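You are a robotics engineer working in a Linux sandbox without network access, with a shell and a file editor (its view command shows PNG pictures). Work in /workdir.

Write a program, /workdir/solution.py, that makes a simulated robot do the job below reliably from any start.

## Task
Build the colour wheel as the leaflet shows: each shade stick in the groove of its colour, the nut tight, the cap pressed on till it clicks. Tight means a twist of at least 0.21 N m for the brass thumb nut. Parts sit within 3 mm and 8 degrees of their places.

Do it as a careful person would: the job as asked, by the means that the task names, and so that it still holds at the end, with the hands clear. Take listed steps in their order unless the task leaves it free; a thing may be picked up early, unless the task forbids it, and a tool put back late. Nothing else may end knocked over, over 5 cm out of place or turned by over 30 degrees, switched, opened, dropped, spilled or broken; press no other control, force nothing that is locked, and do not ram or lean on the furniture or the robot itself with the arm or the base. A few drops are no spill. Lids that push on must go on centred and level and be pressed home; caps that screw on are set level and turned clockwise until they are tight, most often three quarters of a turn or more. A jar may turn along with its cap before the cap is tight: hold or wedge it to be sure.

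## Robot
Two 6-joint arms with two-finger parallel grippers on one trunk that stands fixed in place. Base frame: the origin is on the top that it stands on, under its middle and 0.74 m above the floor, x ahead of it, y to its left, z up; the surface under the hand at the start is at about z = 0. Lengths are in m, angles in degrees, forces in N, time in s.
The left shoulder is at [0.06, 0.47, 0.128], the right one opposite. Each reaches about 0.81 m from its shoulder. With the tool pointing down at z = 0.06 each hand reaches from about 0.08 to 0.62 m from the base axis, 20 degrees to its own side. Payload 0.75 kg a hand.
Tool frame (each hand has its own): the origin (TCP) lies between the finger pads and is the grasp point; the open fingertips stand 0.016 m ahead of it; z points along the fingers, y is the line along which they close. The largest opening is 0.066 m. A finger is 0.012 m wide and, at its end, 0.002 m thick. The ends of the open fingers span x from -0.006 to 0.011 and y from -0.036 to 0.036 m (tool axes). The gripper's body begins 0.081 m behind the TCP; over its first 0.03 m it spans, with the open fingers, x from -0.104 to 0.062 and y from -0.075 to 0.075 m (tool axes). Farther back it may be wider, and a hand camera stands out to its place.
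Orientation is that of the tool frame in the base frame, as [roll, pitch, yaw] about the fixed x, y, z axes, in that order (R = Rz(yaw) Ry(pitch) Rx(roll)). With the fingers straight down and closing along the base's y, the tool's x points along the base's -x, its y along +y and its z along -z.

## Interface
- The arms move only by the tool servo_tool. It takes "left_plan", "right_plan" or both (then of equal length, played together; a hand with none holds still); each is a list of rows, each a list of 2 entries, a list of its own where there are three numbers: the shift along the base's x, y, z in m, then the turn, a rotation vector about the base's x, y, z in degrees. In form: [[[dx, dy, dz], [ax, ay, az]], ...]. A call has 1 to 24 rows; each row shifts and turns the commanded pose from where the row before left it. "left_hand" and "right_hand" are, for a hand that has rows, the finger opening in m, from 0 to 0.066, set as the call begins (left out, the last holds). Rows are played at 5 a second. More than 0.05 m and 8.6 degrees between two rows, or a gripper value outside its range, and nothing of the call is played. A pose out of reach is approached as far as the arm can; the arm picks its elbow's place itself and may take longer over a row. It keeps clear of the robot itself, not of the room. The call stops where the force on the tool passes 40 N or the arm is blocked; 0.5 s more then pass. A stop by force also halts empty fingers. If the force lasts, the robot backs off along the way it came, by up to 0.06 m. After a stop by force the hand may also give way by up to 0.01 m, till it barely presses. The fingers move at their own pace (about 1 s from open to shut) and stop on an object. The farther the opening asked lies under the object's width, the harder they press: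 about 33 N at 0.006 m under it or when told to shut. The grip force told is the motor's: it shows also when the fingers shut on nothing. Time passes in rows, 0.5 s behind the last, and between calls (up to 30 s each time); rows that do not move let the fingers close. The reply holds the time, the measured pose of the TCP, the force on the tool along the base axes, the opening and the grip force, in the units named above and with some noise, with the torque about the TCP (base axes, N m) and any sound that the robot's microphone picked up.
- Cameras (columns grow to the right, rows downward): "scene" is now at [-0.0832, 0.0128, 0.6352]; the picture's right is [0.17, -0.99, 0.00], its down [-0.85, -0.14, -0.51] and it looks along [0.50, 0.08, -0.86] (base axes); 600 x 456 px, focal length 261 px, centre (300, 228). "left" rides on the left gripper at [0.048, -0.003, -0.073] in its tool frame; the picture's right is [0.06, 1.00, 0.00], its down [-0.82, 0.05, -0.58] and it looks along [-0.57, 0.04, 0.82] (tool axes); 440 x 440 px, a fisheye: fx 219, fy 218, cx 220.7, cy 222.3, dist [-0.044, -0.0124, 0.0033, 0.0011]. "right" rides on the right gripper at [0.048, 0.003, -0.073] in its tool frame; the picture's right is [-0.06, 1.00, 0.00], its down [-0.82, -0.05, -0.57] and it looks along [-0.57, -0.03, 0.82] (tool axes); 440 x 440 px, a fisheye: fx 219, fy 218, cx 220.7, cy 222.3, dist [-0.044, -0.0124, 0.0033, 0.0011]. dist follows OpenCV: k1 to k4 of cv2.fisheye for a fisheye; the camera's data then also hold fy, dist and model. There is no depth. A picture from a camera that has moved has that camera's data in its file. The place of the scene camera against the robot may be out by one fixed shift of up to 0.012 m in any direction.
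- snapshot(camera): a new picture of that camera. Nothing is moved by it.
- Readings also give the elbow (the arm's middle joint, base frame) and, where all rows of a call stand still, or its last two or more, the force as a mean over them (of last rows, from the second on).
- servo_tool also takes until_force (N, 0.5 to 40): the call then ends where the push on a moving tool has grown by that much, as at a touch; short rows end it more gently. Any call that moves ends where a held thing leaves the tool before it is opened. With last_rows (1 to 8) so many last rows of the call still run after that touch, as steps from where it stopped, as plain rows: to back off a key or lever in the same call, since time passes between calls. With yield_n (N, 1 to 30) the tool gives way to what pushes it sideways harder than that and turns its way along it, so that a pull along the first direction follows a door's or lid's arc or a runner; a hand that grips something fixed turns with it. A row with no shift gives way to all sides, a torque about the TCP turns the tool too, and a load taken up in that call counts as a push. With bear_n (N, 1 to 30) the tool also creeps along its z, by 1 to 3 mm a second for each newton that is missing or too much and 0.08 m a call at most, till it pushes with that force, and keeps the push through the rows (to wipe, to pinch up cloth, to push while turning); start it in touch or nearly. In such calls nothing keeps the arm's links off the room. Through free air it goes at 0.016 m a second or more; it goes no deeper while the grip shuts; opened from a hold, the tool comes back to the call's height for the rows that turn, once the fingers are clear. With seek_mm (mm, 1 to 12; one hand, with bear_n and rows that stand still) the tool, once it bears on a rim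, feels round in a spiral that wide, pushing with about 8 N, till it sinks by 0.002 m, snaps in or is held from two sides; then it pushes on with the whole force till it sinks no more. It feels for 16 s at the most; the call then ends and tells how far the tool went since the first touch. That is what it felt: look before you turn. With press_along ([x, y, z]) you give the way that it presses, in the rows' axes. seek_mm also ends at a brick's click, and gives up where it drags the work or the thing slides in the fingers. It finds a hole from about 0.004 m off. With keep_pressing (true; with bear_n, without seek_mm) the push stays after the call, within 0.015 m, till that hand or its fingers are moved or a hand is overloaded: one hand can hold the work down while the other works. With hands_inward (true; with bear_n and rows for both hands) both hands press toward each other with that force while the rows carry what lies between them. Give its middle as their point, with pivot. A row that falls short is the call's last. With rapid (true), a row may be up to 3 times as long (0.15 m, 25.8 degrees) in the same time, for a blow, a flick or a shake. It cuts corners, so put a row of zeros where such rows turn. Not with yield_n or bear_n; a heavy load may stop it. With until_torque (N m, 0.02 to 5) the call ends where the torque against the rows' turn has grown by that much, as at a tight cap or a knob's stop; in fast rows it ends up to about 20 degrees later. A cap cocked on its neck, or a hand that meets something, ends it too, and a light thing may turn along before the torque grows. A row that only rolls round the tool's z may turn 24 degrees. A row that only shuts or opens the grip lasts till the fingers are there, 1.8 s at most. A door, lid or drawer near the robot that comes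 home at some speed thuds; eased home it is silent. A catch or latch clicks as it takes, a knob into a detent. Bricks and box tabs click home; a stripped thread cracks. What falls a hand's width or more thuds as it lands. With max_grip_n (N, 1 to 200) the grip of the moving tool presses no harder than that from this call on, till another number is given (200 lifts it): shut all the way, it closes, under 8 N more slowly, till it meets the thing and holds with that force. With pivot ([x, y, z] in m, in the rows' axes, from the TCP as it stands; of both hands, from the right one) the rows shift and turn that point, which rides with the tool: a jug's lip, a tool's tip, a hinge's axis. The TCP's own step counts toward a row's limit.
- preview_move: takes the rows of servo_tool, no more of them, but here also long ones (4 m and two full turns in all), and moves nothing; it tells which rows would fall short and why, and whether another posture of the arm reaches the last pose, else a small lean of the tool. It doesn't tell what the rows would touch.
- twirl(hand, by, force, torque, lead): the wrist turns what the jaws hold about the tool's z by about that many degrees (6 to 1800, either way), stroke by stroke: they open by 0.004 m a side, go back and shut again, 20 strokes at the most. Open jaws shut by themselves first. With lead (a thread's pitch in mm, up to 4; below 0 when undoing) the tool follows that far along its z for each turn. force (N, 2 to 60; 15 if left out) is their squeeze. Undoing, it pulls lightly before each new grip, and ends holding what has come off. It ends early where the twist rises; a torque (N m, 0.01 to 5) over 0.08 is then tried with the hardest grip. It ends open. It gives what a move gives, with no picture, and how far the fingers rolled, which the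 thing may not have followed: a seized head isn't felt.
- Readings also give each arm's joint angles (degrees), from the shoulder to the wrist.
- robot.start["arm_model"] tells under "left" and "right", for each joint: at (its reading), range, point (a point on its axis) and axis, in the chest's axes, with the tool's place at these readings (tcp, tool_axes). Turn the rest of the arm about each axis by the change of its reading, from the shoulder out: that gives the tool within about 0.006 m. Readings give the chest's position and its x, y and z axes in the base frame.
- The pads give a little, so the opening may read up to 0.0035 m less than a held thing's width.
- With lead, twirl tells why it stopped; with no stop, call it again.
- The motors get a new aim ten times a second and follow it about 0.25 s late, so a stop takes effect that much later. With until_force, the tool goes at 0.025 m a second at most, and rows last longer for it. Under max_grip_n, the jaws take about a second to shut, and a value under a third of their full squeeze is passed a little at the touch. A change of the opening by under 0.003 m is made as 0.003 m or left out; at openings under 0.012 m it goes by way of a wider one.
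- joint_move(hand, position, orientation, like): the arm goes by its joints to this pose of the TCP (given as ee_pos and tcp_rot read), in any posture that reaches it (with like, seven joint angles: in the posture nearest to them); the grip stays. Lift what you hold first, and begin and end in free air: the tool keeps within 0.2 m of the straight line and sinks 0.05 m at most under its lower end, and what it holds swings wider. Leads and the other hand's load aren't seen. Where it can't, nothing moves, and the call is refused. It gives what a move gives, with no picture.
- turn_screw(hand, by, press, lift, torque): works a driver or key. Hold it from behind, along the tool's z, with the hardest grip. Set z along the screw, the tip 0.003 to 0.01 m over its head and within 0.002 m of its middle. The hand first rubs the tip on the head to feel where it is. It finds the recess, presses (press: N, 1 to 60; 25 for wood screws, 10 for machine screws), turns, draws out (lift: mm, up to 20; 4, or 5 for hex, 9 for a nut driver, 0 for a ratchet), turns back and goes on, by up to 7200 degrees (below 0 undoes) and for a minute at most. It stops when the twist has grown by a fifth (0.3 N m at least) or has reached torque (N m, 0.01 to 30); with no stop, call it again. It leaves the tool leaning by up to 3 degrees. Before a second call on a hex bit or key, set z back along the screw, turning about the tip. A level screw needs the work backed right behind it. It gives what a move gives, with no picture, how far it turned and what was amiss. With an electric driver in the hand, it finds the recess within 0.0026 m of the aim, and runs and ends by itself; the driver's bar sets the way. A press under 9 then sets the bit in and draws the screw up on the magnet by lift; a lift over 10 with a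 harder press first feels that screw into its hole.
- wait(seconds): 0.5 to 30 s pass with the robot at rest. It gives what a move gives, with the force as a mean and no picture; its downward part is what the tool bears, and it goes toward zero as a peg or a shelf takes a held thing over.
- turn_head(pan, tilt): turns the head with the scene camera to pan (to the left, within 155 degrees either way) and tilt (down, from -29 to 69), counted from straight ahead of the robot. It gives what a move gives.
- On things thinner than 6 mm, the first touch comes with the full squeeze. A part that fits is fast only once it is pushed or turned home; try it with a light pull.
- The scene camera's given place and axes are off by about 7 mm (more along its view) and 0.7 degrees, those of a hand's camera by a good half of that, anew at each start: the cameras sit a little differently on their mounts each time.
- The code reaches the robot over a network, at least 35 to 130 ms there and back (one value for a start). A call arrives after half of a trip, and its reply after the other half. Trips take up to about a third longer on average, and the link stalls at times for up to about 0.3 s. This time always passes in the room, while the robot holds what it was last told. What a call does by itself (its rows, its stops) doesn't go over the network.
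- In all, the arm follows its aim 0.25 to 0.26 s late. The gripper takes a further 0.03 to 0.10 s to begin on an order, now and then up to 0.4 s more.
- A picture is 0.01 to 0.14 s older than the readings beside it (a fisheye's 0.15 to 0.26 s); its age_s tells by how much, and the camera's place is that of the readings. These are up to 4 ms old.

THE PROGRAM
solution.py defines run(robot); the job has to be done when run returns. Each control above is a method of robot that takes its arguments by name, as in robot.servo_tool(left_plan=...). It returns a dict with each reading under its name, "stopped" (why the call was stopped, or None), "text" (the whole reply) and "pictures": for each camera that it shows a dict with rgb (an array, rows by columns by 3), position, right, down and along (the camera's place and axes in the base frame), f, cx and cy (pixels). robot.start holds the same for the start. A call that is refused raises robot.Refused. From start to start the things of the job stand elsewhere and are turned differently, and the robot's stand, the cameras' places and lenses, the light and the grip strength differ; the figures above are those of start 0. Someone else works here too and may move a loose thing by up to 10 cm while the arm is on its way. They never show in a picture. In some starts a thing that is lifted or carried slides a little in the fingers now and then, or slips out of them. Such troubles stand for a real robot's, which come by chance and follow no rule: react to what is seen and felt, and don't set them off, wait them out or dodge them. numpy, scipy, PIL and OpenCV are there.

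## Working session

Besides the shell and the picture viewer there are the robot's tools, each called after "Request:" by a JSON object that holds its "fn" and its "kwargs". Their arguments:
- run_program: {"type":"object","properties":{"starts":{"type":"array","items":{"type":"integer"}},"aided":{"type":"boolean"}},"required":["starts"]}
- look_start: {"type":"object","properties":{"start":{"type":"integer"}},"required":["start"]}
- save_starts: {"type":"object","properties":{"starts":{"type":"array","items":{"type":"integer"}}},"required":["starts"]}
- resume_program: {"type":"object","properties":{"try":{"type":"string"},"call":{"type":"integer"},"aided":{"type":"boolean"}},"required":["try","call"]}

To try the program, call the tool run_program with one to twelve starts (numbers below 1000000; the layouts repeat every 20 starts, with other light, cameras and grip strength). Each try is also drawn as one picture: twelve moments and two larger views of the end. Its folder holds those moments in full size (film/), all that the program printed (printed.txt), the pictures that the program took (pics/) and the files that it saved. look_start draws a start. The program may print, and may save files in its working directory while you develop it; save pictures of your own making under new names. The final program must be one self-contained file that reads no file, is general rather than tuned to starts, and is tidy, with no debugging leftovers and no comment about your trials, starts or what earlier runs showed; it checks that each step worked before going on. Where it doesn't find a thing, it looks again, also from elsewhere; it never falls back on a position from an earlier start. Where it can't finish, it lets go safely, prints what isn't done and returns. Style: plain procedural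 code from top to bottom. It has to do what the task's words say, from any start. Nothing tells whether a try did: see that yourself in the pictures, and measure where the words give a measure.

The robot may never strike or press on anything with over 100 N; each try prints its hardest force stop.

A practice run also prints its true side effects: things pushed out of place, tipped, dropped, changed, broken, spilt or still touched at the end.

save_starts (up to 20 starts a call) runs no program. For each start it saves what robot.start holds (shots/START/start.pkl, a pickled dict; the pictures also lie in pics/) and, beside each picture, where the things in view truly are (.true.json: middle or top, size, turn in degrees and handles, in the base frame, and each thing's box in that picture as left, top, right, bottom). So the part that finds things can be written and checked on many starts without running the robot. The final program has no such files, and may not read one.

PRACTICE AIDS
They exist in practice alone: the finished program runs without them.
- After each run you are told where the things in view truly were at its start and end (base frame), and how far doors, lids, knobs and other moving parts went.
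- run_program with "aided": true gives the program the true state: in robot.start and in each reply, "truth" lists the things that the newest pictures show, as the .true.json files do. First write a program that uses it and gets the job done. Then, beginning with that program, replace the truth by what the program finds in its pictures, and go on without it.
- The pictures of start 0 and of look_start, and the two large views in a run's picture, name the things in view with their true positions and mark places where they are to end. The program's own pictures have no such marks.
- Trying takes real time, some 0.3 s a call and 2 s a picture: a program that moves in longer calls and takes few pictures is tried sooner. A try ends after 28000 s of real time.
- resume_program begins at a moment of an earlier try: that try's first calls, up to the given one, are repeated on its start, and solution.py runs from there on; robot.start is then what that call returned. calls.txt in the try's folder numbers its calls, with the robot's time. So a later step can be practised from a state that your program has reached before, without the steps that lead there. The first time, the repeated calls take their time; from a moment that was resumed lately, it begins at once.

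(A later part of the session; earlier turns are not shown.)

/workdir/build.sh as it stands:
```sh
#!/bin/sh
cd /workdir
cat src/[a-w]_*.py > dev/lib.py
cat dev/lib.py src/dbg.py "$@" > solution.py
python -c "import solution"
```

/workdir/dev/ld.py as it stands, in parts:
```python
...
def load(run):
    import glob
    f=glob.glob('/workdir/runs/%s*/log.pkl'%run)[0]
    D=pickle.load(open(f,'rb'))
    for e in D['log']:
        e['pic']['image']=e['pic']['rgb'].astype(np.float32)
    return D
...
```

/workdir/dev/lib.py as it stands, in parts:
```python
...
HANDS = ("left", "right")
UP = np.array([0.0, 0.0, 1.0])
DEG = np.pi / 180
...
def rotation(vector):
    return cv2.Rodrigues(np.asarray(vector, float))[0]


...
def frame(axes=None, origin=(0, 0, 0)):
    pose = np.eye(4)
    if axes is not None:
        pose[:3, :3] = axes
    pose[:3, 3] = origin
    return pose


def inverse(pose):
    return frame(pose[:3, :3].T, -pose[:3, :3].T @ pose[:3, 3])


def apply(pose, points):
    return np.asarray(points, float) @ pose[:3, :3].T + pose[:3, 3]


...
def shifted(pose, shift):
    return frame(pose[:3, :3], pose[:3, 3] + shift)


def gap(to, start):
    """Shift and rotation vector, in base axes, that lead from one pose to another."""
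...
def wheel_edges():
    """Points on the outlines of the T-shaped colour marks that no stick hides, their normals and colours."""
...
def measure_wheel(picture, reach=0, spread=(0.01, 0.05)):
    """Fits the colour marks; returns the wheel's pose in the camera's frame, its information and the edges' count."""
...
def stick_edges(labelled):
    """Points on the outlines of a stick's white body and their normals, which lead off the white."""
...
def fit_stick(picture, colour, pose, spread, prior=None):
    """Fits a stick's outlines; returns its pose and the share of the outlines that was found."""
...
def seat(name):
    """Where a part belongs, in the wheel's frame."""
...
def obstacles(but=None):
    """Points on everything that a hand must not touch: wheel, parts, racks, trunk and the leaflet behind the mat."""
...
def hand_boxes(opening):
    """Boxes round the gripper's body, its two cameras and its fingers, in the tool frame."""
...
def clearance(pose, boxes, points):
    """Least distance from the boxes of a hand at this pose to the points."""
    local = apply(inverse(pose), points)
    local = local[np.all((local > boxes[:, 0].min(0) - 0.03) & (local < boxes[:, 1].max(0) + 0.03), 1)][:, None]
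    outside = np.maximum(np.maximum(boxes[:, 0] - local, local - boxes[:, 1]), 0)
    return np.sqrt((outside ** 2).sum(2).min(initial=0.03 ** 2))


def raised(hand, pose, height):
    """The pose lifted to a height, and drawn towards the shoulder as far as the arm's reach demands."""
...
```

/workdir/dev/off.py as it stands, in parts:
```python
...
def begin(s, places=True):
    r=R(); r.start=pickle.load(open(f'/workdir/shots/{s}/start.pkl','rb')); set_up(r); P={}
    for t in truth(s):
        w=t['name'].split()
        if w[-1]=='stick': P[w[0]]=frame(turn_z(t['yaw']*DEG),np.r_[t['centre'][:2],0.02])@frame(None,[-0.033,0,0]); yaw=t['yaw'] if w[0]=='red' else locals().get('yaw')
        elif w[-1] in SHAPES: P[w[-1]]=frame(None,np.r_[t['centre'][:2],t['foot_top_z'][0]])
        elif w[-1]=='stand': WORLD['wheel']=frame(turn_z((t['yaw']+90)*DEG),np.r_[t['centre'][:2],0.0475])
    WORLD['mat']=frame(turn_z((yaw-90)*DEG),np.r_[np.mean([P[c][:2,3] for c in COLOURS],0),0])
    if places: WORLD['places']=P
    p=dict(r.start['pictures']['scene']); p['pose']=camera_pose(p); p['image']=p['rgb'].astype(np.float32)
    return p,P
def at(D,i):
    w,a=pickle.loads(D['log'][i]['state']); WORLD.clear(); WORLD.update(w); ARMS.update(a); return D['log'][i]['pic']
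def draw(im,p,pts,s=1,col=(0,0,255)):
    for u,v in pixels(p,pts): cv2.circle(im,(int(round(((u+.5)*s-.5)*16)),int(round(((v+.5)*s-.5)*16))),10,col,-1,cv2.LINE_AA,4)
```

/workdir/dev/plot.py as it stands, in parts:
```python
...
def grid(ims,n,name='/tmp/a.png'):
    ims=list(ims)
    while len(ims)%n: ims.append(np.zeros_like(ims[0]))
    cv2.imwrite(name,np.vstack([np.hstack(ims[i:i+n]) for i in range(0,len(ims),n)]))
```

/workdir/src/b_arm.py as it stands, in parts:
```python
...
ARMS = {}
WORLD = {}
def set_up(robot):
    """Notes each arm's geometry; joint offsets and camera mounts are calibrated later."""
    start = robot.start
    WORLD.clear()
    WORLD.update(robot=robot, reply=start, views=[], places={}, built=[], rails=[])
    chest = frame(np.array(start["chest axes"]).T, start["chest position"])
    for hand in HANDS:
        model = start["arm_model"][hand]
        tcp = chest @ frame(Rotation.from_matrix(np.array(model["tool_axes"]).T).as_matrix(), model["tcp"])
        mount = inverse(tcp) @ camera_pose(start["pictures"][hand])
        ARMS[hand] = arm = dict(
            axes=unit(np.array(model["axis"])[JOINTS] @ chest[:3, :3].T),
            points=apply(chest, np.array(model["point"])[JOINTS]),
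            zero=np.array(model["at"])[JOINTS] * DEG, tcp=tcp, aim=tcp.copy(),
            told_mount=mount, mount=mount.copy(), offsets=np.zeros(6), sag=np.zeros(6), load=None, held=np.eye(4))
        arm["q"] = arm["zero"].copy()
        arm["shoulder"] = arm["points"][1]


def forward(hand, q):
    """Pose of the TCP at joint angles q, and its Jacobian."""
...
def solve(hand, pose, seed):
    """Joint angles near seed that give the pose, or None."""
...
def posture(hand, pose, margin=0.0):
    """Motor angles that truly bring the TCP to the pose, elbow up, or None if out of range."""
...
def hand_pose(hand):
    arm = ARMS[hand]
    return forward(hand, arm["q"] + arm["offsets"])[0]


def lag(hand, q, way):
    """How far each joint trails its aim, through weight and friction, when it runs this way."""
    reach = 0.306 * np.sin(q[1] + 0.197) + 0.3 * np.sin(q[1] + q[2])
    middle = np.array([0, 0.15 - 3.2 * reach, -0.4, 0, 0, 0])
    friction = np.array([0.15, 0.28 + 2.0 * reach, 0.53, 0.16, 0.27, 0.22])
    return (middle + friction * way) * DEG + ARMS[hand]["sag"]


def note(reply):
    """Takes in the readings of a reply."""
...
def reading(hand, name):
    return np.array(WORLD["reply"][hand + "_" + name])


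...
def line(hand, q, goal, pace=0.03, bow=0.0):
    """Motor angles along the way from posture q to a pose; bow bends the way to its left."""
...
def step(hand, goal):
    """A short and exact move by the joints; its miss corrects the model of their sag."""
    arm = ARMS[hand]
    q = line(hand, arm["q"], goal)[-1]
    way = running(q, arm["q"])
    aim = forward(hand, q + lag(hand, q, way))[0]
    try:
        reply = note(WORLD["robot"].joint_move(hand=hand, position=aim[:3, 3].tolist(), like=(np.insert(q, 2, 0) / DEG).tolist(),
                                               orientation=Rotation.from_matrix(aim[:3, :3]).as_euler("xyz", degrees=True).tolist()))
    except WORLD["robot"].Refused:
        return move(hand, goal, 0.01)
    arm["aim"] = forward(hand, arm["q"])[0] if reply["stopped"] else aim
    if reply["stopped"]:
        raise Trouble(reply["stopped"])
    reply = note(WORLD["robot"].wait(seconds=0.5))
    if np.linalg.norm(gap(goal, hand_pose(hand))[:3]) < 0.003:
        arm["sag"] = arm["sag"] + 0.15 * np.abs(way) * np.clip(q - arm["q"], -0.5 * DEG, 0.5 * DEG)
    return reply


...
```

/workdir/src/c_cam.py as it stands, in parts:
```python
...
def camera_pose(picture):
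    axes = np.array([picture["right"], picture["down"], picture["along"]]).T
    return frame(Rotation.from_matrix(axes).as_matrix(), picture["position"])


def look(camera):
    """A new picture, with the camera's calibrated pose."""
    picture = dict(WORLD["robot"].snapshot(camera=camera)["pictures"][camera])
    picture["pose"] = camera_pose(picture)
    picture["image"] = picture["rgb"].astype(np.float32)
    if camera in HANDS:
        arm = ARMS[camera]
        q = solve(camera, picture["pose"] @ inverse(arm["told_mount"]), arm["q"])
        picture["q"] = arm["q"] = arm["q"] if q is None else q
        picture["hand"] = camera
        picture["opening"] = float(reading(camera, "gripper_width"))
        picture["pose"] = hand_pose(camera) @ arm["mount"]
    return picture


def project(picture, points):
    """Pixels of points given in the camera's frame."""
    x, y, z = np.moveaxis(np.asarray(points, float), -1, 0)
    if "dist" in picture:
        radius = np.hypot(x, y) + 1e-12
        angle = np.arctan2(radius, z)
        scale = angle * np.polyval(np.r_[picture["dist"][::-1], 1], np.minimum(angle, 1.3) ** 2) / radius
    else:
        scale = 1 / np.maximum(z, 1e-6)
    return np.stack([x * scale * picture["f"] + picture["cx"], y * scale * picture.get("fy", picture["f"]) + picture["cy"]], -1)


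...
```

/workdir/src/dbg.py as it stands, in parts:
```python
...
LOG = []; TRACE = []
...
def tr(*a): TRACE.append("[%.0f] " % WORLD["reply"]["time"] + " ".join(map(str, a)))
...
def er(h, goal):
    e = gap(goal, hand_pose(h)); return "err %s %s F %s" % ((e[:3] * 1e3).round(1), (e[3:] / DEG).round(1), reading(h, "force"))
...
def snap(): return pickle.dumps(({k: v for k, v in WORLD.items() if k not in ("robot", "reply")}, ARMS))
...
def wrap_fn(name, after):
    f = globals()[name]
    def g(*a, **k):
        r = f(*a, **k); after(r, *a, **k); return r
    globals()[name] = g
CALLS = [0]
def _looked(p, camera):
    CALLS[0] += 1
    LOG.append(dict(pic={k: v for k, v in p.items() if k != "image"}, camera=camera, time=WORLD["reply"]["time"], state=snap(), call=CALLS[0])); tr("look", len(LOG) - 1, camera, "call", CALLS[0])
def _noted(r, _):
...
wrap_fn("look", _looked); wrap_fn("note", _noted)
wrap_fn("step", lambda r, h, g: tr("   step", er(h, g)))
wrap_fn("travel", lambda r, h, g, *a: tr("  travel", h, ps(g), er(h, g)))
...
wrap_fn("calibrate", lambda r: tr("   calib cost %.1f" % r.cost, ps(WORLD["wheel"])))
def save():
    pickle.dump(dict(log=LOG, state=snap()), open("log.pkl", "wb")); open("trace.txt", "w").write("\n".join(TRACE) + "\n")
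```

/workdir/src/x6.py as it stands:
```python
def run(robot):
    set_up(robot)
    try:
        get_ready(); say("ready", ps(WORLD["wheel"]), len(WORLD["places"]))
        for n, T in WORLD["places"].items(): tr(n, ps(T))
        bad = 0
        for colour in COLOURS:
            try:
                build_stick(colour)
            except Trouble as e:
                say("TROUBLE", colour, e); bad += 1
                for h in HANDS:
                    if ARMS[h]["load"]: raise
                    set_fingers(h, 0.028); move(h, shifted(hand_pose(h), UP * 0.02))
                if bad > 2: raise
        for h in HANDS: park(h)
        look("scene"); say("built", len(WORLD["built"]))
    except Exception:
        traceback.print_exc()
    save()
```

Request:
{"fn": "run_program", "kwargs": {"starts": [0,5,7]}}

```text
start 0: the program ran to its end; ended at 319 s after 266 calls; force stops 0; side effects: cw green is still touched; picture: runs/017_start0/film.png
truly, at the start (base frame, m): wheel stand middle [0.319, 0.002, 0.071], turned -91.0 degrees; red shade stick middle [0.347, 0.253, 0.019], turned 89.0 degrees; orange shade stick middle [0.379, -0.227, 0.019], turned -91.0 degrees; yellow shade stick middle [0.215, 0.256, 0.019], turned 89.0 degrees; green shade stick middle [0.247, -0.224, 0.019], turned -91.0 degrees; teal shade stick middle [0.435, 0.251, 0.019], turned 89.0 degrees; blue shade stick middle [0.291, -0.225, 0.019], turned -91.0 degrees; purple shade stick middle [0.259, 0.255, 0.019], turned 89.0 degrees; pink shade stick middle [0.423, -0.228, 0.019], turned -91.0 degrees; brown shade stick middle [0.203, -0.223, 0.019], turned -91.0 degrees; black shade stick middle [0.391, 0.252, 0.019], turned 89.0 degrees; grey shade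 stick middle [0.335, -0.226, 0.019], turned -91.0 degrees; white shade stick middle [0.303, 0.254, 0.019], turned 89.0 degrees; black wheel cover middle [0.393, 0.147, 0.019], turned -91.0 degrees; pink grip sleeve middle [0.446, -0.154, 0.026], turned 139.0 degrees; wide washer middle [0.316, -0.136, 0.017], turned -91.0 degrees
truly, at the end (base frame, m): wheel stand middle [0.319, 0.002, 0.071], turned -91.0 degrees; red shade stick middle [0.385, 0.0, 0.048], turned -1.0 degrees; orange shade stick middle [0.376, -0.033, 0.048], turned -32.0 degrees; yellow shade stick middle [0.351, -0.056, 0.048], turned -61.0 degrees; green shade stick middle [0.318, -0.066, 0.059], turned -91.0 degrees; teal shade stick middle [0.435, 0.251, 0.019], turned 89.0 degrees; blue shade stick middle [0.291, -0.225, 0.019], turned -91.0 degrees; purple shade stick middle [0.259, 0.255, 0.019], turned 89.0 degrees; pink shade stick middle [0.423, -0.228, 0.019], turned -91.0 degrees; brown shade stick middle [0.203, -0.223, 0.019], turned -91.0 degrees; black shade stick middle [0.391, 0.252, 0.019], turned 89.0 degrees; grey shade stick middle [0.335, -0.226, 0.019], turned -91.0 degrees; white shade stick middle [0.303, 0.254, 0.019], turned 89.0 degrees; black wheel cover middle [0.393, 0.147, 0.019], turned -91.0 degrees; pink grip sleeve middle [0.446, -0.154, 0.026], turned 139.0 degrees; wide washer middle [0.316, -0.136, 0.017], turned -91.0 degrees
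[82] ready [317.1   1.7  46.8] [ 0.   0.1 -2. ] 17
[316] TROUBLE green the green stick does not go over its pin
Traceback (most recent call last):
  File "solution.py", line 1203, in run
    build_stick(colour)
    ~~~~~~~~~~~^^^^^^^^
  File "solution.py", line 1154, in build_stick
    seat_stick(hand, tilt)
    ~~~~~~~~~~^^^^^^^^^^^^
  File "solution.py", line 1129, in seat_stick
    raise Trouble("the %s stick does not go over its pin" % colour)
<run_path>.Trouble: the green stick does not go over its pin

start 5: the program ran to its end; ended at 318 s after 270 calls; force stops 0; side effects: cw green is still touched; picture: runs/017_start5/film.png
truly, at the start (base frame, m): wheel stand middle [0.365, -0.052, 0.071], turned -90.0 degrees; red shade stick middle [0.387, 0.2, 0.019], turned 90.0 degrees; orange shade stick middle [0.431, -0.28, 0.019], turned -90.0 degrees; yellow shade stick middle [0.255, 0.2, 0.019], turned 90.0 degrees; green shade stick middle [0.299, -0.28, 0.019], turned -90.0 degrees; teal shade stick middle [0.475, 0.2, 0.019], turned 90.0 degrees; blue shade stick middle [0.343, -0.28, 0.019], turned -90.0 degrees; purple shade stick middle [0.299, 0.2, 0.019], turned 90.0 degrees; pink shade stick middle [0.475, -0.28, 0.019], turned -90.0 degrees; brown shade stick middle [0.255, -0.28, 0.019], turned -90.0 degrees; black shade stick middle [0.431, 0.2, 0.019], turned 90.0 degrees; grey shade stick middle [0.387, -0.28, 0.019], turned -90.0 degrees; white shade stick middle [0.343, 0.2, 0.019], turned 90.0 degrees; black wheel cover middle [0.435, 0.095, 0.019], turned -90.0 degrees; pink grip sleeve middle [0.426, -0.165, 0.026], turned 88.0 degrees; wide washer middle [0.365, -0.19, 0.017], turned -90.0 degrees
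truly, at the end (base frame, m): wheel stand middle [0.365, -0.052, 0.071], turned -90.0 degrees; red shade stick middle [0.432, -0.052, 0.048], turned 1.0 degrees; orange shade stick middle [0.423, -0.085, 0.048], turned -30.0 degrees; yellow shade stick middle [0.398, -0.11, 0.048], turned -60.0 degrees; green shade stick middle [0.365, -0.118, 0.052], turned -90.0 degrees; teal shade stick middle [0.475, 0.199, 0.019], turned 90.0 degrees; blue shade stick middle [0.343, -0.28, 0.019], turned -90.0 degrees; purple shade stick middle [0.299, 0.199, 0.019], turned 90.0 degrees; pink shade stick middle [0.475, -0.28, 0.019], turned -90.0 degrees; brown shade stick middle [0.255, -0.28, 0.019], turned -90.0 degrees; black shade stick middle [0.431, 0.199, 0.019], turned 90.0 degrees; grey shade stick middle [0.387, -0.28, 0.019], turned -90.0 degrees; white shade stick middle [0.343, 0.199, 0.019], turned 90.0 degrees; black wheel cover middle [0.435, 0.095, 0.019], turned -90.0 degrees; pink grip sleeve middle [0.426, -0.165, 0.026], turned 88.0 degrees; brass thumb nut middle [0.245, 0.05, 0.016], turned -45.0 degrees
[80] ready [373.1 -56.4  50.1] [-0.1 -0.2 -0.9] 17
[316] TROUBLE green the green stick does not go over its pin
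Traceback (most recent call last):
  File "solution.py", line 1203, in run
    build_stick(colour)
    ~~~~~~~~~~~^^^^^^^^
  File "solution.py", line 1154, in build_stick
    seat_stick(hand, tilt)
    ~~~~~~~~~~^^^^^^^^^^^^
  File "solution.py", line 1129, in seat_stick
    raise Trouble("the %s stick does not go over its pin" % colour)
<run_path>.Trouble: the green stick does not go over its pin

start 7: the program ran to its end; ended at 99 s after 63 calls; force stops 0; side effects: cw red is still touched; picture: runs/017_start7/film.png
truly, at the start (base frame, m): wheel stand middle [0.193, 0.003, 0.071], turned 75.0 degrees; red shade stick middle [0.337, 0.25, 0.019], turned 90.0 degrees; orange shade stick middle [0.381, -0.23, 0.019], turned -90.0 degrees; yellow shade stick middle [0.205, 0.25, 0.019], turned 90.0 degrees; green shade stick middle [0.249, -0.23, 0.019], turned -90.0 degrees; teal shade stick middle [0.425, 0.25, 0.019], turned 90.0 degrees; blue shade stick middle [0.293, -0.23, 0.019], turned -90.0 degrees; purple shade stick middle [0.249, 0.25, 0.019], turned 90.0 degrees; pink shade stick middle [0.425, -0.23, 0.019], turned -90.0 degrees; brown shade stick middle [0.205, -0.23, 0.019], turned -90.0 degrees; black shade stick middle [0.381, 0.25, 0.019], turned 90.0 degrees; grey shade stick middle [0.337, -0.23, 0.019], turned -90.0 degrees; white shade stick middle [0.293, 0.25, 0.019], turned 90.0 degrees; black wheel cover middle [0.392, 0.061, 0.019], turned 30.0 degrees; pink grip sleeve middle [0.361, -0.095, 0.026], turned 68.0 degrees; wide washer middle [0.315, -0.14, 0.017], turned -90.0 degrees
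truly, at the end (base frame, m): wheel stand middle [0.193, 0.003, 0.071], turned 75.0 degrees; red shade stick middle [0.339, 0.247, 0.038], turned 89.0 degrees; orange shade stick middle [0.381, -0.229, 0.019], turned -90.0 degrees; yellow shade stick middle [0.205, 0.25, 0.019], turned 90.0 degrees; green shade stick middle [0.249, -0.229, 0.019], turned -90.0 degrees; teal shade stick middle [0.425, 0.25, 0.019], turned 90.0 degrees; blue shade stick middle [0.293, -0.229, 0.019], turned -90.0 degrees; purple shade stick middle [0.249, 0.25, 0.019], turned 90.0 degrees; pink shade stick middle [0.425, -0.229, 0.019], turned -90.0 degrees; brown shade stick middle [0.205, -0.229, 0.019], turned -90.0 degrees; black shade stick middle [0.381, 0.25, 0.019], turned 90.0 degrees; grey shade stick middle [0.337, -0.229, 0.019], turned -90.0 degrees; white shade stick middle [0.293, 0.25, 0.019], turned 90.0 degrees; black wheel cover middle [0.392, 0.061, 0.019], turned 30.0 degrees; pink grip sleeve middle [0.361, -0.095, 0.026], turned 68.0 degrees; wide washer middle [0.315, -0.14, 0.017], turned -90.0 degrees
[87] ready [188.6   3.3  49.2] [ -0.1   0.1 164.4] 17
[98] TROUBLE red the left hand finds no clear way
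Traceback (most recent call last):
  File "solution.py", line 1203, in run
    build_stick(colour)
    ~~~~~~~~~~~^^^^^^^^
  File "solution.py", line 1154, in build_stick
    seat_stick(hand, tilt)
    ~~~~~~~~~~^^^^^^^^^^^^
  File "solution.py", line 1113, in seat_stick
    travel(hand, shifted(WORLD["wheel"] @ seat(colour) @ tilt @ inverse(arm["held"]), UP * 0.022))
    ~~~~~~^^^^^^^^^^^^^^^^^^^^^^^^^^^^^^^^^^^^^^^^^^^^^^^^^^^^^^^^^^^^^^^^^^^^^^^^^^^^^^^^^^^^^^^^
  File "solution.py", line 1175, in g
    r = f(*a, **k); after(r, *a, **k); return r
  File "solution.py", line 764, in travel
    legs = [leg for leg in route(hand, goal, max(opening or 0, reading(hand, "gripper_width"))) if leg]
                           ~~~~~^^^^^^^^^^^^^^^^^^^^^^^^^^^^^^^^^^^^^^^^^^^^^^^^^^^^^^^^^^^^^^^
  File "solution.py", line 751, in route
    raise Trouble("the %s hand finds no clear way" % hand)
<run_path>.Trouble: the left hand finds no clear way
```

```bash
cd /workdir; f=runs/017_start0/trace.txt; n=$(grep -n "PLAN red" $f | head -1 | cut -d: -f1); tail -n +$n $f | grep -vE "look|see " | sed 's/ F \[.*//; s/  */ /g; s/\[ /[/g; s/held.*in seat/seat/' | cut -c1-75 | awk '{printf "%s%s", $0, (NR%2? " || ":"\n")}' | head -90
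```

```text
[82] PLAN red 1.2 left [63. 0. 9.7] [180. 7. 180.] [0. 0. 0.] [0. -7. 0.] || [87] travel left [348. 282.1 57.1] [-179.6 5.6 -91.4] err [1.2 0.8 -0.7] [-
[89] step err [-0.4 0.3 0.5] [-0. 0.3 -0.1] || [91] step err [-0.2 0.7 -0.2] [0. 0. 0.1]
[93] fingers 0.0 0.0122 18.1 || [95] seat [-11.1 218.1 -12. ] [-0.3 0.7 89.5]
[101] travel left [410.5 -1.1 87.2] [179.7 14.5 178.5] err [1.7 -0.4 1.1] [ || [101] seat [-1.6 0.7 20.1] [0. -7.3 0.2]
[101] wheel [0.2 0.9 -0.3] [0.1 -0.3 0.1] 124 || [103] step err [0.5 -1.6 3.8] [-0.3 -0.4 -0.3]
[105] step err [-0.5 0.3 -2.8] [-0. -0. -0.2] || [107] step err [0.1 -0.2 0.7] [0.1 0. 0.1]
[107] seat [-0. 0.9 8.1] [0.1 -6.1 0.5] || [107] wheel [0.2 0.7 -0.2] [0.2 -0.3 0.2] 111
[110] step err [0.2 0. -0.4] [0.1 -0.1 -0.2] || [110] seat [-0.1 0.8 1.2] [0.3 -6.2 0.4]
[110] wheel [0.2 0.5 -0.2] [0.3 -0.4 0.2] 99 || [111] fingers 0.028 0.0281 0.0
[113] wheel [0.1 0.5 0. ] [-0.1 -0.5 0.1] 118 || [113] PLAN orange 1.3 right [63. 0. 9.7] [180. 7. 180.] [0. 0. 0.] [0. -7. 
[117] travel left [240. 340. 230.] [180. 0. 180.] err [-0.1 -1.7 -0.9] [0.  || [122] travel right [375.2 -258.1 56.7] [179. 6.3 87.8] err [0.9 -1.4 0.5] [
[124] step err [0.3 -0.5 0.9] [-0. -0.1 0. ] || [126] step err [0.4 -0.7 0.4] [-0.1 -0.1 0.1]
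[128] fingers 0.0 0.0122 17.6 || [130] seat [120.9 -133.7 -11.9] [0.5 -0.5 -60.3]
[135] travel right [398.9 -48.7 85.3] [-179.7 13.4 148.3] err [0.6 -1. 3.6] || [135] seat [-0.8 0.4 18.2] [-0.4 -7.4 -0.2]
[135] wheel [0.6 -0.2 -0.8] [-0.3 -0.1 0. ] 81 || [138] step err [0.9 0.1 1.6] [0.1 -0.3 0.3]
[140] step err [-0.2 -0.2 -1.2] [-0.1 0.1 -0.1] || [142] step err [-0.1 0.2 2. ] [0.2 -0. -0. ]
[144] step err [0.4 -0.2 -2.3] [-0.3 0. 0. ] || [146] step err [0. -0.3 0.8] [-0.1 0. 0. ]
[146] seat [0.7 0.1 6.4] [-0.1 -7.2 0. ] || [146] wheel [0.4 0.1 -1. ] [-0.3 -0.2 0. ] 73
[148] step err [0.4 -0. 0.3] [-0. -0.1 0.1] || [148] seat [0.3 0.4 0.1] [0. -6.3 -0.1]
[148] wheel [0.6 0.1 -1. ] [-0.3 -0.4 0.1] 69 || [150] fingers 0.028 0.0281 0.0
[151] wheel [0.7 -0. -0.6] [-0.3 -0.2 0. ] 80 || [151] PLAN yellow 3.7 left [63. 0. 9.7] [180. 7. 180.] [0. 0. 0.] [0. -7. 0
[156] travel right [240. -340. 230.] [180. 0. 180.] err [1.9 2.4 -1. ] [0.2 || [160] travel left [215.3 286.9 57.9] [178.5 4.9 -91.4] err [-1.3 0.9 0.3] [
[162] step err [0.1 -0.1 0.5] [-0. -0.1 -0.1] || [164] step err [-0.4 -0.5 -0.3] [0.1 0.2 -0.4]
[166] fingers 0.0 0.0122 16.7 || [168] seat [-274.9 13.7 -10.4] [-0.2 1.2 149.6]
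[177] travel left [361.7 -81.1 88.1] [-179.4 15. 119. ] err [2.7 0.5 2.2] [ || [177] seat [-0.8 -2.1 19.3] [0.1 -6.7 0.1]
[177] wheel [0.5 0.7 -0.7] [-0.2 -0. -0. ] 85 || [179] step err [-0.2 -0.7 0.9] [-0.3 -0.1 0. ]
[181] step err [-0.7 0.6 -4.3] [0.4 0.2 0. ] || [183] step err [0.5 -0.6 2.2] [-0.1 -0.2 0. ]
[185] step err [0.4 -0.2 1.6] [-0.1 -0.2 0.1] || [187] step err [-0.7 -0.5 1.2] [-0.2 0.1 -0.3]
[187] seat [-0.1 1.4 6.8] [0. -6.7 0.5] || [187] wheel [0.2 0.3 -0.2] [-0. -0.2 0.1] 80
[190] step err [0.1 -0.5 0.1] [-0.1 -0. -0.1] || [190] seat [-0.2 1.2 7.4] [0.1 -6.9 0.2]
[190] wheel [0.5 0.4 -0.4] [-0.1 -0.2 0.1] 78 || [192] step err [0.5 -0.3 -1. ] [-0.3 -0. 0. ]
[192] seat [-0.1 0.9 1.1] [0.4 -6.9 0. ] || [192] wheel [0.3 0.2 -0.4] [-0.1 -0.3 0.1] 79
[193] fingers 0.028 0.0281 0.1 || [195] wheel [0.5 0.5 -0.5] [-0.2 -0.2 0. ] 90
[195] PLAN green 1.3 right [63. 0. 9.7] [180. 7. 180.] [0. 0. 0.] [0. -7. 0 || [203] travel left [240. 340. 230.] [180. 0. 180.] err [1.7 0.2 2.7] [-0.1 0
[208] travel right [242.8 -253.6 57.4] [-179. 6.9 88.6] err [0.3 -0.8 0.7]  || [210] step err [-0.4 -0.7 0.2] [0.1 0.1 -0.2]
[212] step err [0.8 -0.4 -0.1] [0.1 0.2 -0.1] || [214] fingers 0.0 0.0122 17.1
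[216] seat [161.2 -64.8 -10.4] [0.2 -0.2 0.2] || [221] travel right [314.3 -93.4 86.5] [-179.9 13.8 87.9] err [-1.6 -0.5 -0.
[221] seat [0.6 2.4 22.6] [0.4 -7.3 -0.1] || [221] wheel [0.3 -0.5 -0.4] [-0.1 0.1 0. ] 51
[223] step err [0.6 -0.2 0.6] [0. -0.2 0. ] || [225] step err [-0.6 -0.4 -2.8] [-0.3 0.2 -0.3]
[227] step err [0.4 -0.1 1.4] [0. -0.1 0.1] || [227] seat [1.6 0.8 6.7] [-0. -7.1 -0.2]
[227] wheel [0.3 -0.4 -0.1] [-0.2 0. 0. ] 46 || [229] step err [-0.3 -0.7 0.3] [-0.1 -0.1 -0.2]
[231] step err [-0.7 -0.4 -2.8] [-0.3 0.3 0.2] || [234] step err [0.4 -0.3 0.5] [0. -0.3 -0.1]
[236] step err [-0.5 -0.2 -2.1] [-0.2 0.1 0.1] || [238] step err [0.1 0.5 1.2] [0. 0.1 -0. ]
[238] seat [2. 0.8 6.9] [0.1 -7.3 -0.1] || [238] wheel [0.2 -0.4 -0.3] [-0.2 -0.1 0.1] 54
[240] step err [0.1 -0.2 0.6] [0.2 -0.1 -0.1] || [240] seat [1. 0.6 7.1] [0. -7.2 0.2]
[240] wheel [0.4 -0.1 -0.1] [-0.1 -0.1 0. ] 45 || [242] step err [0.3 -0.7 -1.9] [0. -0.1 0.1]
[244] step err [0. 0.1 -1.4] [-0.1 0.1 0.1] || [246] step err [-0.4 0.9 2.5] [0.2 0.2 0. ]
[248] step err [-0.8 0.1 -1.6] [0.1 0.1 0.1] || [250] step err [0.4 0.4 2.1] [0. -0.1 -0. ]
[252] step err [-0.4 -0.2 -2.4] [-0.3 0.3 -0. ] || [254] step err [0.2 0.5 2.9] [0.1 -0. 0.2]
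[256] step err [-0.8 -0.4 -1.1] [0. -0.1 -0.4] || [258] step err [0.4 -0.1 1.4] [0.2 -0.2 0.4]
[260] step err [-0.4 0.4 -1.9] [-0.2 0.1 -0.1] || [262] step err [-0.6 0.6 1.6] [0.2 0.1 -0.1]
[264] step err [-0.7 -0.2 -1.1] [0. 0. 0.] || [266] step err [0. 0.3 1.8] [0.2 -0. 0.4]
[266] seat [1.5 1.6 7.3] [0.2 -6. -0.5] || [266] wheel [0.5 -0.5 -0.3] [-0.2 0. -0.1] 44
[266] wheel [0.6 -0.4 -1.9] [-1.7 0.2 -0.1] 48 || [269] step err [-0.7 0.3 0.4] [-0.1 0.2 -0. ]
[271] step err [-0.8 0.2 -1.8] [-0.1 0.2 0.1] || [273] step err [0.7 0.4 1.4] [0.1 -0.1 0.1]
[275] step err [-0.6 -0.1 -1.7] [-0. 0.1 -0.2] || [277] step err [0.7 0.1 1.8] [0. -0.1 0.2]
[279] step err [-0.8 -0. -2.3] [-0.2 0.2 -0.1] || [281] step err [-0.5 -0.1 1.2] [0.1 0.1 0.4]
[283] step err [0. -0.5 -1.7] [-0.2 -0.1 -0.1] || [285] step err [-0.2 0.5 2.2] [0. 0. 0.1]
[287] step err [-0.4 -0.2 -1.4] [-0. 0. -0.2] || [289] step err [0.4 -0.2 1.2] [0.1 -0.2 0.2]
[289] seat [1.2 0.8 7.6] [-0.5 -7.4 -0.4] || [289] wheel [0.2 -0.6 -0.4] [-0.2 -0. 0. ] 46
[291] step err [-0.1 0.3 -0.3] [0. 0.1 0.1] || [291] seat [1.7 0.8 8.5] [0.2 -7. -0. ]
[291] wheel [0.3 -0.5 -0.2] [-0.2 0. 0. ] 49 || [294] step err [0.9 -0.3 0.3] [-0. -0.1 0. ]
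[296] step err [-1. 0.2 -1.3] [-0.2 0.2 0.1] || [298] step err [0.8 0.3 1.5] [0.1 0. -0.1]
[300] step err [-0.4 0.1 -1.6] [-0. -0.1 -0.1] || [302] step err [0.1 0.3 1.9] [-0. 0. 0.]
[304] step err [-0.5 -0.6 -1.7] [-0.1 0.1 -0. ] || [306] step err [0.3 0.6 2.1] [0.2 -0.1 -0.1]
[308] step err [-0.1 -0.1 -1.3] [0.1 -0.1 0. ] || [310] step err [-0.2 0.8 1. ] [0.2 0.1 -0. ]
[310] seat [2.5 1.3 7.7] [-0.4 -6.7 -0.1] || [310] wheel [0.5 -0.4 -0.3] [-0.2 0.1 0. ] 51
[312] step err [-0.5 -0.3 -0.1] [-0.1 0. 0.2] || [314] step err [-0.2 -0.3 -1.7] [-0.2 0. -0.2]
[316] step err [0.3 0.4 0.8] [0.1 -0.1 0.1] || [316] TROUBLE green the green stick does not go over its pin
[317] fingers 0.028 0.0281 0.1 || 
```

```bash
cd /workdir; grep -E "look|see green" runs/017_start0/trace.txt | tail -16 | cut -c1-90 | paste - -; cd dev; cat > v3.py <<'E'
from off import *
D=load(sys.argv[1]); ims=[]
for i in map(int,sys.argv[2:]):
    p=at(D,i); h=p['hand']; a=ARMS[h]; im=bgr(255*(p['rgb']/255.)**0.7,2)
    if a['load']:
        T,sh=fit_stick(p,a['load'],hand_pose(h)@a['held'],np.array([0.003, 0.003, 0.004, 0.04, 0.06, 0.05])); print(i,sh); draw(im,p,apply(T,stick_edges(True)[0]),2)
    W,_,n=measure_wheel(p,0,(0.002,0.008)); draw(im,p,apply(p['pose']@W,wheel_edges()[0]),2,(255,0,0)); ims.append(im[:560])
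grid(ims,2)
E
n=$(grep -E "look" ../runs/017_start0/trace.txt | tail -1 | awk '{print $3}'); python v3.py 017_start0 $((n-1)) $n
```

```text
[221] look 46 right call 165	[221]    see green [ 0.   0.  -0.2] [ 0.4 -0.1 -0. ] at [318.3 -31.9  70.9] [  0.3  -7.3 -
[227] look 47 right call 172	[227]    see green [-0.   0.1  0.2] [ 0.1  0.  -0.1] at [316.6 -32.8  55. ] [ -0.2  -7.1 -
[238] look 48 right call 183	[238]    see green [-0.   0.1  0.1] [ 0.1  0.  -0.1] at [316.6 -33.2  55.2] [ -0.   -7.3 -
[240] look 49 right call 186	[240]    see green [0. 0. 0.] [ 0.   0.2 -0. ] at [316.5 -32.2  55.4] [ -0.1  -7.2 -91.8]
[266] look 50 right call 213	[266]    see green [0.1 0.1 1.4] [ 0.1  1.3 -0.1] at [317.5 -32.8  55.6] [  0.   -6.  -92.
[289] look 51 right call 236	[289]    see green [0.1 0.1 1.8] [-0.1  1.4 -0.1] at [316.7 -32.5  55.9] [ -0.6  -7.4 -92.
[291] look 52 right call 239	[291]    see green [-0.  -0.   0.2] [0.1 0.3 0. ] at [316.7 -32.9  56.8] [  0.1  -7.  -92.
[310] look 53 right call 258	[310]    see green [0.1 0.1 0.9] [-0.4  0.8 -0. ] at [317.2 -33.7  56. ] [ -0.5  -6.6 -92.
52 0.8809523809523809
53 0.8928571428571429
```

View /tmp/a.png

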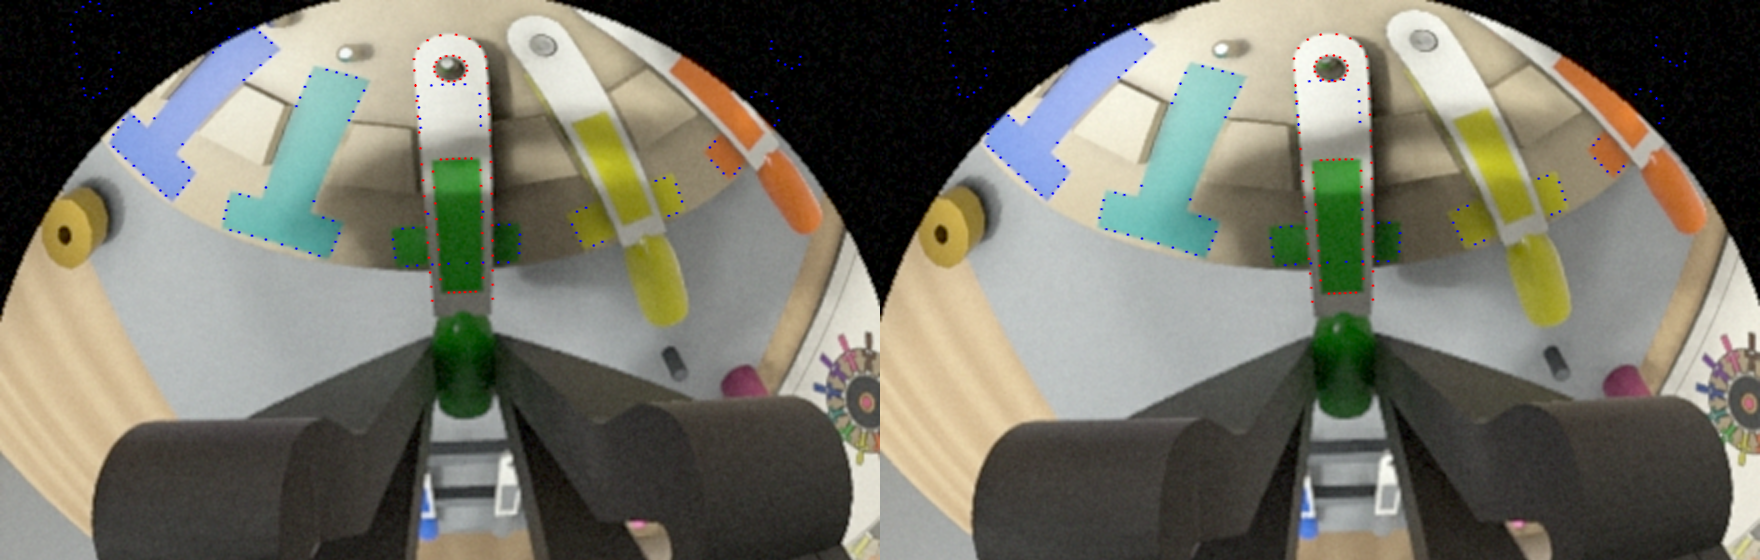

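```bash
cd /workdir/dev; cat > p5.py <<'E'
from off import *
for s in (0,5,7):
    begin(s); st=WORLD['reply']
    for h in HANDS:
        m=st['arm_model'][h]; print(s,h,m['tcp'],st['chest position'],st[h+'_ee_pos'],m['at'],st['pictures'][h]['position'], st['pictures'][h]['right'])
print(m['point'][:3],m['axis'][:2],m['tool_axes'])
D=load('010'); ARMS.update(D['arms'])
for e in D['log'][19:45]:
    h=e['camera']; M=[m for m in D['moves'] if m['hand']==h and m['t1']<=e['time']+1e-6][-1]
    a=forward(h,M['q1'])[0]; b=forward(h,e['pic']['q'])[0]; print(h,round(e['time']-M['t1'],1),(gap(inverse(a)@b,np.eye(4))*np.repeat([1e3,1/DEG],3)))
E
python p5.py
```

```text
0 left [0.3371, 0.1093, 0.1086] [0.0001, 0.0001, 0.128] [0.3372, 0.1093, 0.2365] [52.42, 20.55, 0.0, 60.19, 0.14, 99.93, 52.31] [0.29 0.11 0.31] [-0.06  1.    0.01]
0 right [0.3496, -0.2299, 0.1092] [0.0001, 0.0001, 0.128] [0.3497, -0.2298, 0.2373] [39.69, 3.66, 0.0, 83.79, -0.05, 93.18, 39.61] [ 0.3  -0.23  0.31] [ 0.06  1.   -0.01]
5 left [0.2887, 0.0306, 0.1075] [-0.0, 0.0, 0.1278] [0.2887, 0.0305, 0.2354] [62.49, 32.23, 0.0, 41.29, 0.05, 107.27, 62.45] [0.24 0.03 0.31] [-0.06  1.    0.01]
5 right [0.3001, -0.189, 0.1371] [-0.0, 0.0, 0.1278] [0.3002, -0.189, 0.2651] [49.51, 2.82, 0.0, 79.5, -0.02, 98.26, 49.43] [ 0.25 -0.18  0.34] [ 0.06  1.   -0.01]
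7 left [0.319, 0.1553, 0.1095] [-0.0, -0.0, 0.1278] [0.3189, 0.1554, 0.2375] [50.55, 10.03, 0.0, 75.35, 0.0, 95.31, 50.45] [0.27 0.15 0.31] [-0.06  1.    0.01]
7 right [0.3188, -0.1543, 0.1102] [-0.0, -0.0, 0.1278] [0.3189, -0.1543, 0.2381] [50.65, 10.15, 0.0, 75.06, 0.04, 95.44, 50.54] [ 0.27 -0.15  0.31] [ 0.06  1.   -0.01]
[[0.06, -0.47, -0.048], [0.06, -0.47, 0.0], [0.06, -0.47, 0.0]] [[0.0, 0.0, 1.0], [-0.7732, 0.6341, 0.0]] [[-1.0, -0.0011, 0.007], [-0.0011, 1.0, -0.0084], [-0.007, -0.0084, -0.9999]]
left 0.0 [ 0.62  0.21  0.42 -0.09 -0.01 -0.01]
left 0.0 [ 0.56 -0.04  0.28 -0.05  0.02 -0.01]
left 0.0 [ 0.61  0.59  0.13 -0.1  -0.06  0.01]
left 0.0 [ 0.43  0.08  0.44 -0.03 -0.04 -0.06]
left 0.0 [-0.29  0.17  0.22 -0.03 -0.04  0.02]
left 0.0 [ 0.51  0.08  1.43 -0.12  0.17  0.03]
left 0.0 [-0.05 -0.03  0.26  0.06 -0.08 -0.01]
left 0.0 [ 0.13 -0.14 -0.18  0.07 -0.06 -0.  ]
right 0.0 [-0.98  0.36  0.12 -0.01 -0.1  -0.03]
right 0.0 [-0.97  0.71 -0.19 -0.04  0.    0.06]
right 0.0 [-0.97  0.43  0.03  0.07 -0.06  0.03]
right 0.0 [-1.21  0.53 -0.08  0.07 -0.02  0.05]
right 0.0 [-0.26 -0.1   0.18  0.06 -0.02  0.  ]
right 0.0 [-0.55  0.26  0.14  0.04 -0.01 -0.01]
right 0.0 [-0.19  0.28  1.   -0.   -0.13 -0.19]
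right 0.0 [-0.31 -0.08 -0.08  0.07  0.   -0.04]
left 0.0 [ 0.    0.39  0.1  -0.01 -0.06 -0.02]
left 0.0 [ 0.44  0.44  0.28 -0.05 -0.03 -0.03]
left 0.0 [ 0.54  0.78  0.01 -0.03 -0.   -0.03]
left 0.0 [ 0.77  0.18 -0.05  0.02 -0.05 -0.01]
left 0.0 [-0.33  0.82  0.26  0.11 -0.08 -0.03]
```

```bash
cd /workdir; python - <<'E'
s=open('src/c_cam.py').read()
i=s.index('    picture = dict(WORLD["robot"]'); j=s.index('def project')
s=s[:i]+'''    picture = dict(note(WORLD["robot"].snapshot(camera=camera))["pictures"][camera])
    picture.update(image=picture["rgb"].astype(np.float32), pose=camera_pose(picture))
    if camera in HANDS:
        picture.update(hand=camera, q=ARMS[camera]["q"], opening=float(reading(camera, "gripper_width")),
                       pose=hand_pose(camera) @ ARMS[camera]["mount"])
    return picture


'''+s[j:]
open('src/c_cam.py','w').write(s)
s=open('src/b_arm.py').read()
s=s.replace("sag=np.zeros(6), load","sag=np.zeros(6), drag=np.zeros(6), load")
s=s.replace('''(middle + friction * way) * DEG + ARMS[hand]["sag"]''','''(middle + friction * way) * DEG + ARMS[hand]["sag"] + ARMS[hand]["drag"] * way''')
s=s.replace('''        arm["sag"] = arm["sag"] + 0.15 * np.abs(way) * np.clip(q - arm["q"], -0.5 * DEG, 0.5 * DEG)''','''        miss = 0.12 * np.clip(q - arm["q"], -0.5 * DEG, 0.5 * DEG)
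        arm.update(sag=arm["sag"] + miss * np.abs(way), drag=arm["drag"] + miss * way)''').replace("[:3]) < 0.003:\n        miss","[:3]) < 0.005:\n        miss").replace("the model of their sag.","the model of their sag and friction.")
open('src/b_arm.py','w').write(s)
s=open('src/dbg.py').read()
s=s.replace("    CALLS[0] += 1\n    LOG","    LOG")
s=s.replace('''wrap_fn("step", lambda r, h, g: tr("   step", er(h, g)))''','''STEPS = []; _step = step
def step(h, g):
    q0 = ARMS[h]["q"].copy(); goal = line(h, q0, g)[-1]; r = _step(h, g); tr("   step", er(h, g))
    STEPS.append((h, q0, goal, solve(h, ARMS[h]["aim"], goal), ARMS[h]["q"].copy())); return r''').replace("state=snap()), open(","state=snap(), steps=STEPS), open(")
s=s.replace('''def save():''','''_route = route
def route(*a):
    try: return _route(*a)
    except Trouble:
        pickle.dump((snap(), a), open("route.pkl", "wb")); raise
def save():''')
open('src/dbg.py','w').write(s)
E
./build.sh src/x6.py; cd dev; cat > p6.py <<'E'
from off import *
import dev.lib as L
D=load('017_start7'); w,a=pickle.loads(D['state']); WORLD.update(w); ARMS.update(a)
h='left'; a=ARMS[h]; tilt=frame(rotation([0,-7*DEG,0]))
print(open('../runs/017_start7/trace.txt').read().split('PLAN')[1][:120])
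g=shifted(WORLD['wheel']@seat('red')@tilt@inverse(a['held']),UP*0.022); pts=obstacles(); B=hand_boxes(0.012)
print(g[:3,3],posture(h,g)/DEG,a['q']/DEG)
for z in (0.075,0.105,0.14,0.175,0.21):
    T=raised(h,g,z); c=[(round(clearance(T,B[k:k+1],pts)*1e3),k) for k in range(len(B))]; print(z,T[:3,3],min(c))
    up=line(h,a['q'],raised(h,hand_pose(h),z)); ac=line(h,up[-1],T); print([round(clearance(forward(h,q+a['offsets'])[0],B,pts)*1e3) for q in ac])
E
python p6.py
```

```text
 red 4.0 left [63.   0.   9.7] [180.   7. 180.] [0. 0. 0.] [ 5. -7. -0.]
[91]   travel left [335.3 278.3  60.6] [-179.8 
[0.1  0.03 0.09] [  78.02   24.14   84.75   16.19   77.02 -116.92] [ 36.68   8.51 116.22  -2.86  58.84 132.88]
0.075 [0.1  0.03 0.09] (0, 2)
[30, 30, 30, 30, 30, 30, 30, 30, 30, 30, 30, 30, 30, 30, 30, 30, 30, 30, 30, 30, 30, 30, 30, 28, 21, 17, 15, 14, 14, 15, 14, 10, 4, 0, 0, 0, 0]
0.105 [0.1  0.03 0.1 ] (0, 2)
[30, 30, 30, 30, 30, 30, 30, 30, 30, 30, 30, 30, 30, 30, 30, 30, 30, 30, 30, 30, 30, 30, 30, 30, 30, 30, 30, 30, 30, 26, 16, 11, 4, 0, 0, 0, 0]
0.14 [0.1  0.03 0.14] (0, 2)
[30, 30, 30, 30, 30, 30, 30, 30, 30, 30, 30, 30, 30, 30, 30, 30, 30, 30, 30, 30, 30, 30, 30, 30, 30, 30, 30, 30, 27, 16, 11, 4, 0, 0, 0, 0]
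0.175 [0.1  0.03 0.17] (0, 2)
[30, 30, 30, 30, 30, 30, 30, 30, 30, 30, 30, 30, 30, 30, 30, 30, 30, 30, 30, 30, 30, 30, 30, 30, 30, 30, 30, 30, 27, 16, 10, 3, 0, 0, 0, 0]
0.21 [0.1  0.03 0.21] (0, 2)
[30, 30, 30, 30, 30, 30, 30, 30, 30, 30, 30, 30, 30, 30, 30, 30, 30, 30, 30, 30, 30, 30, 30, 30, 30, 30, 30, 30, 28, 17, 11, 4, 0, 0, 0, 0]
```

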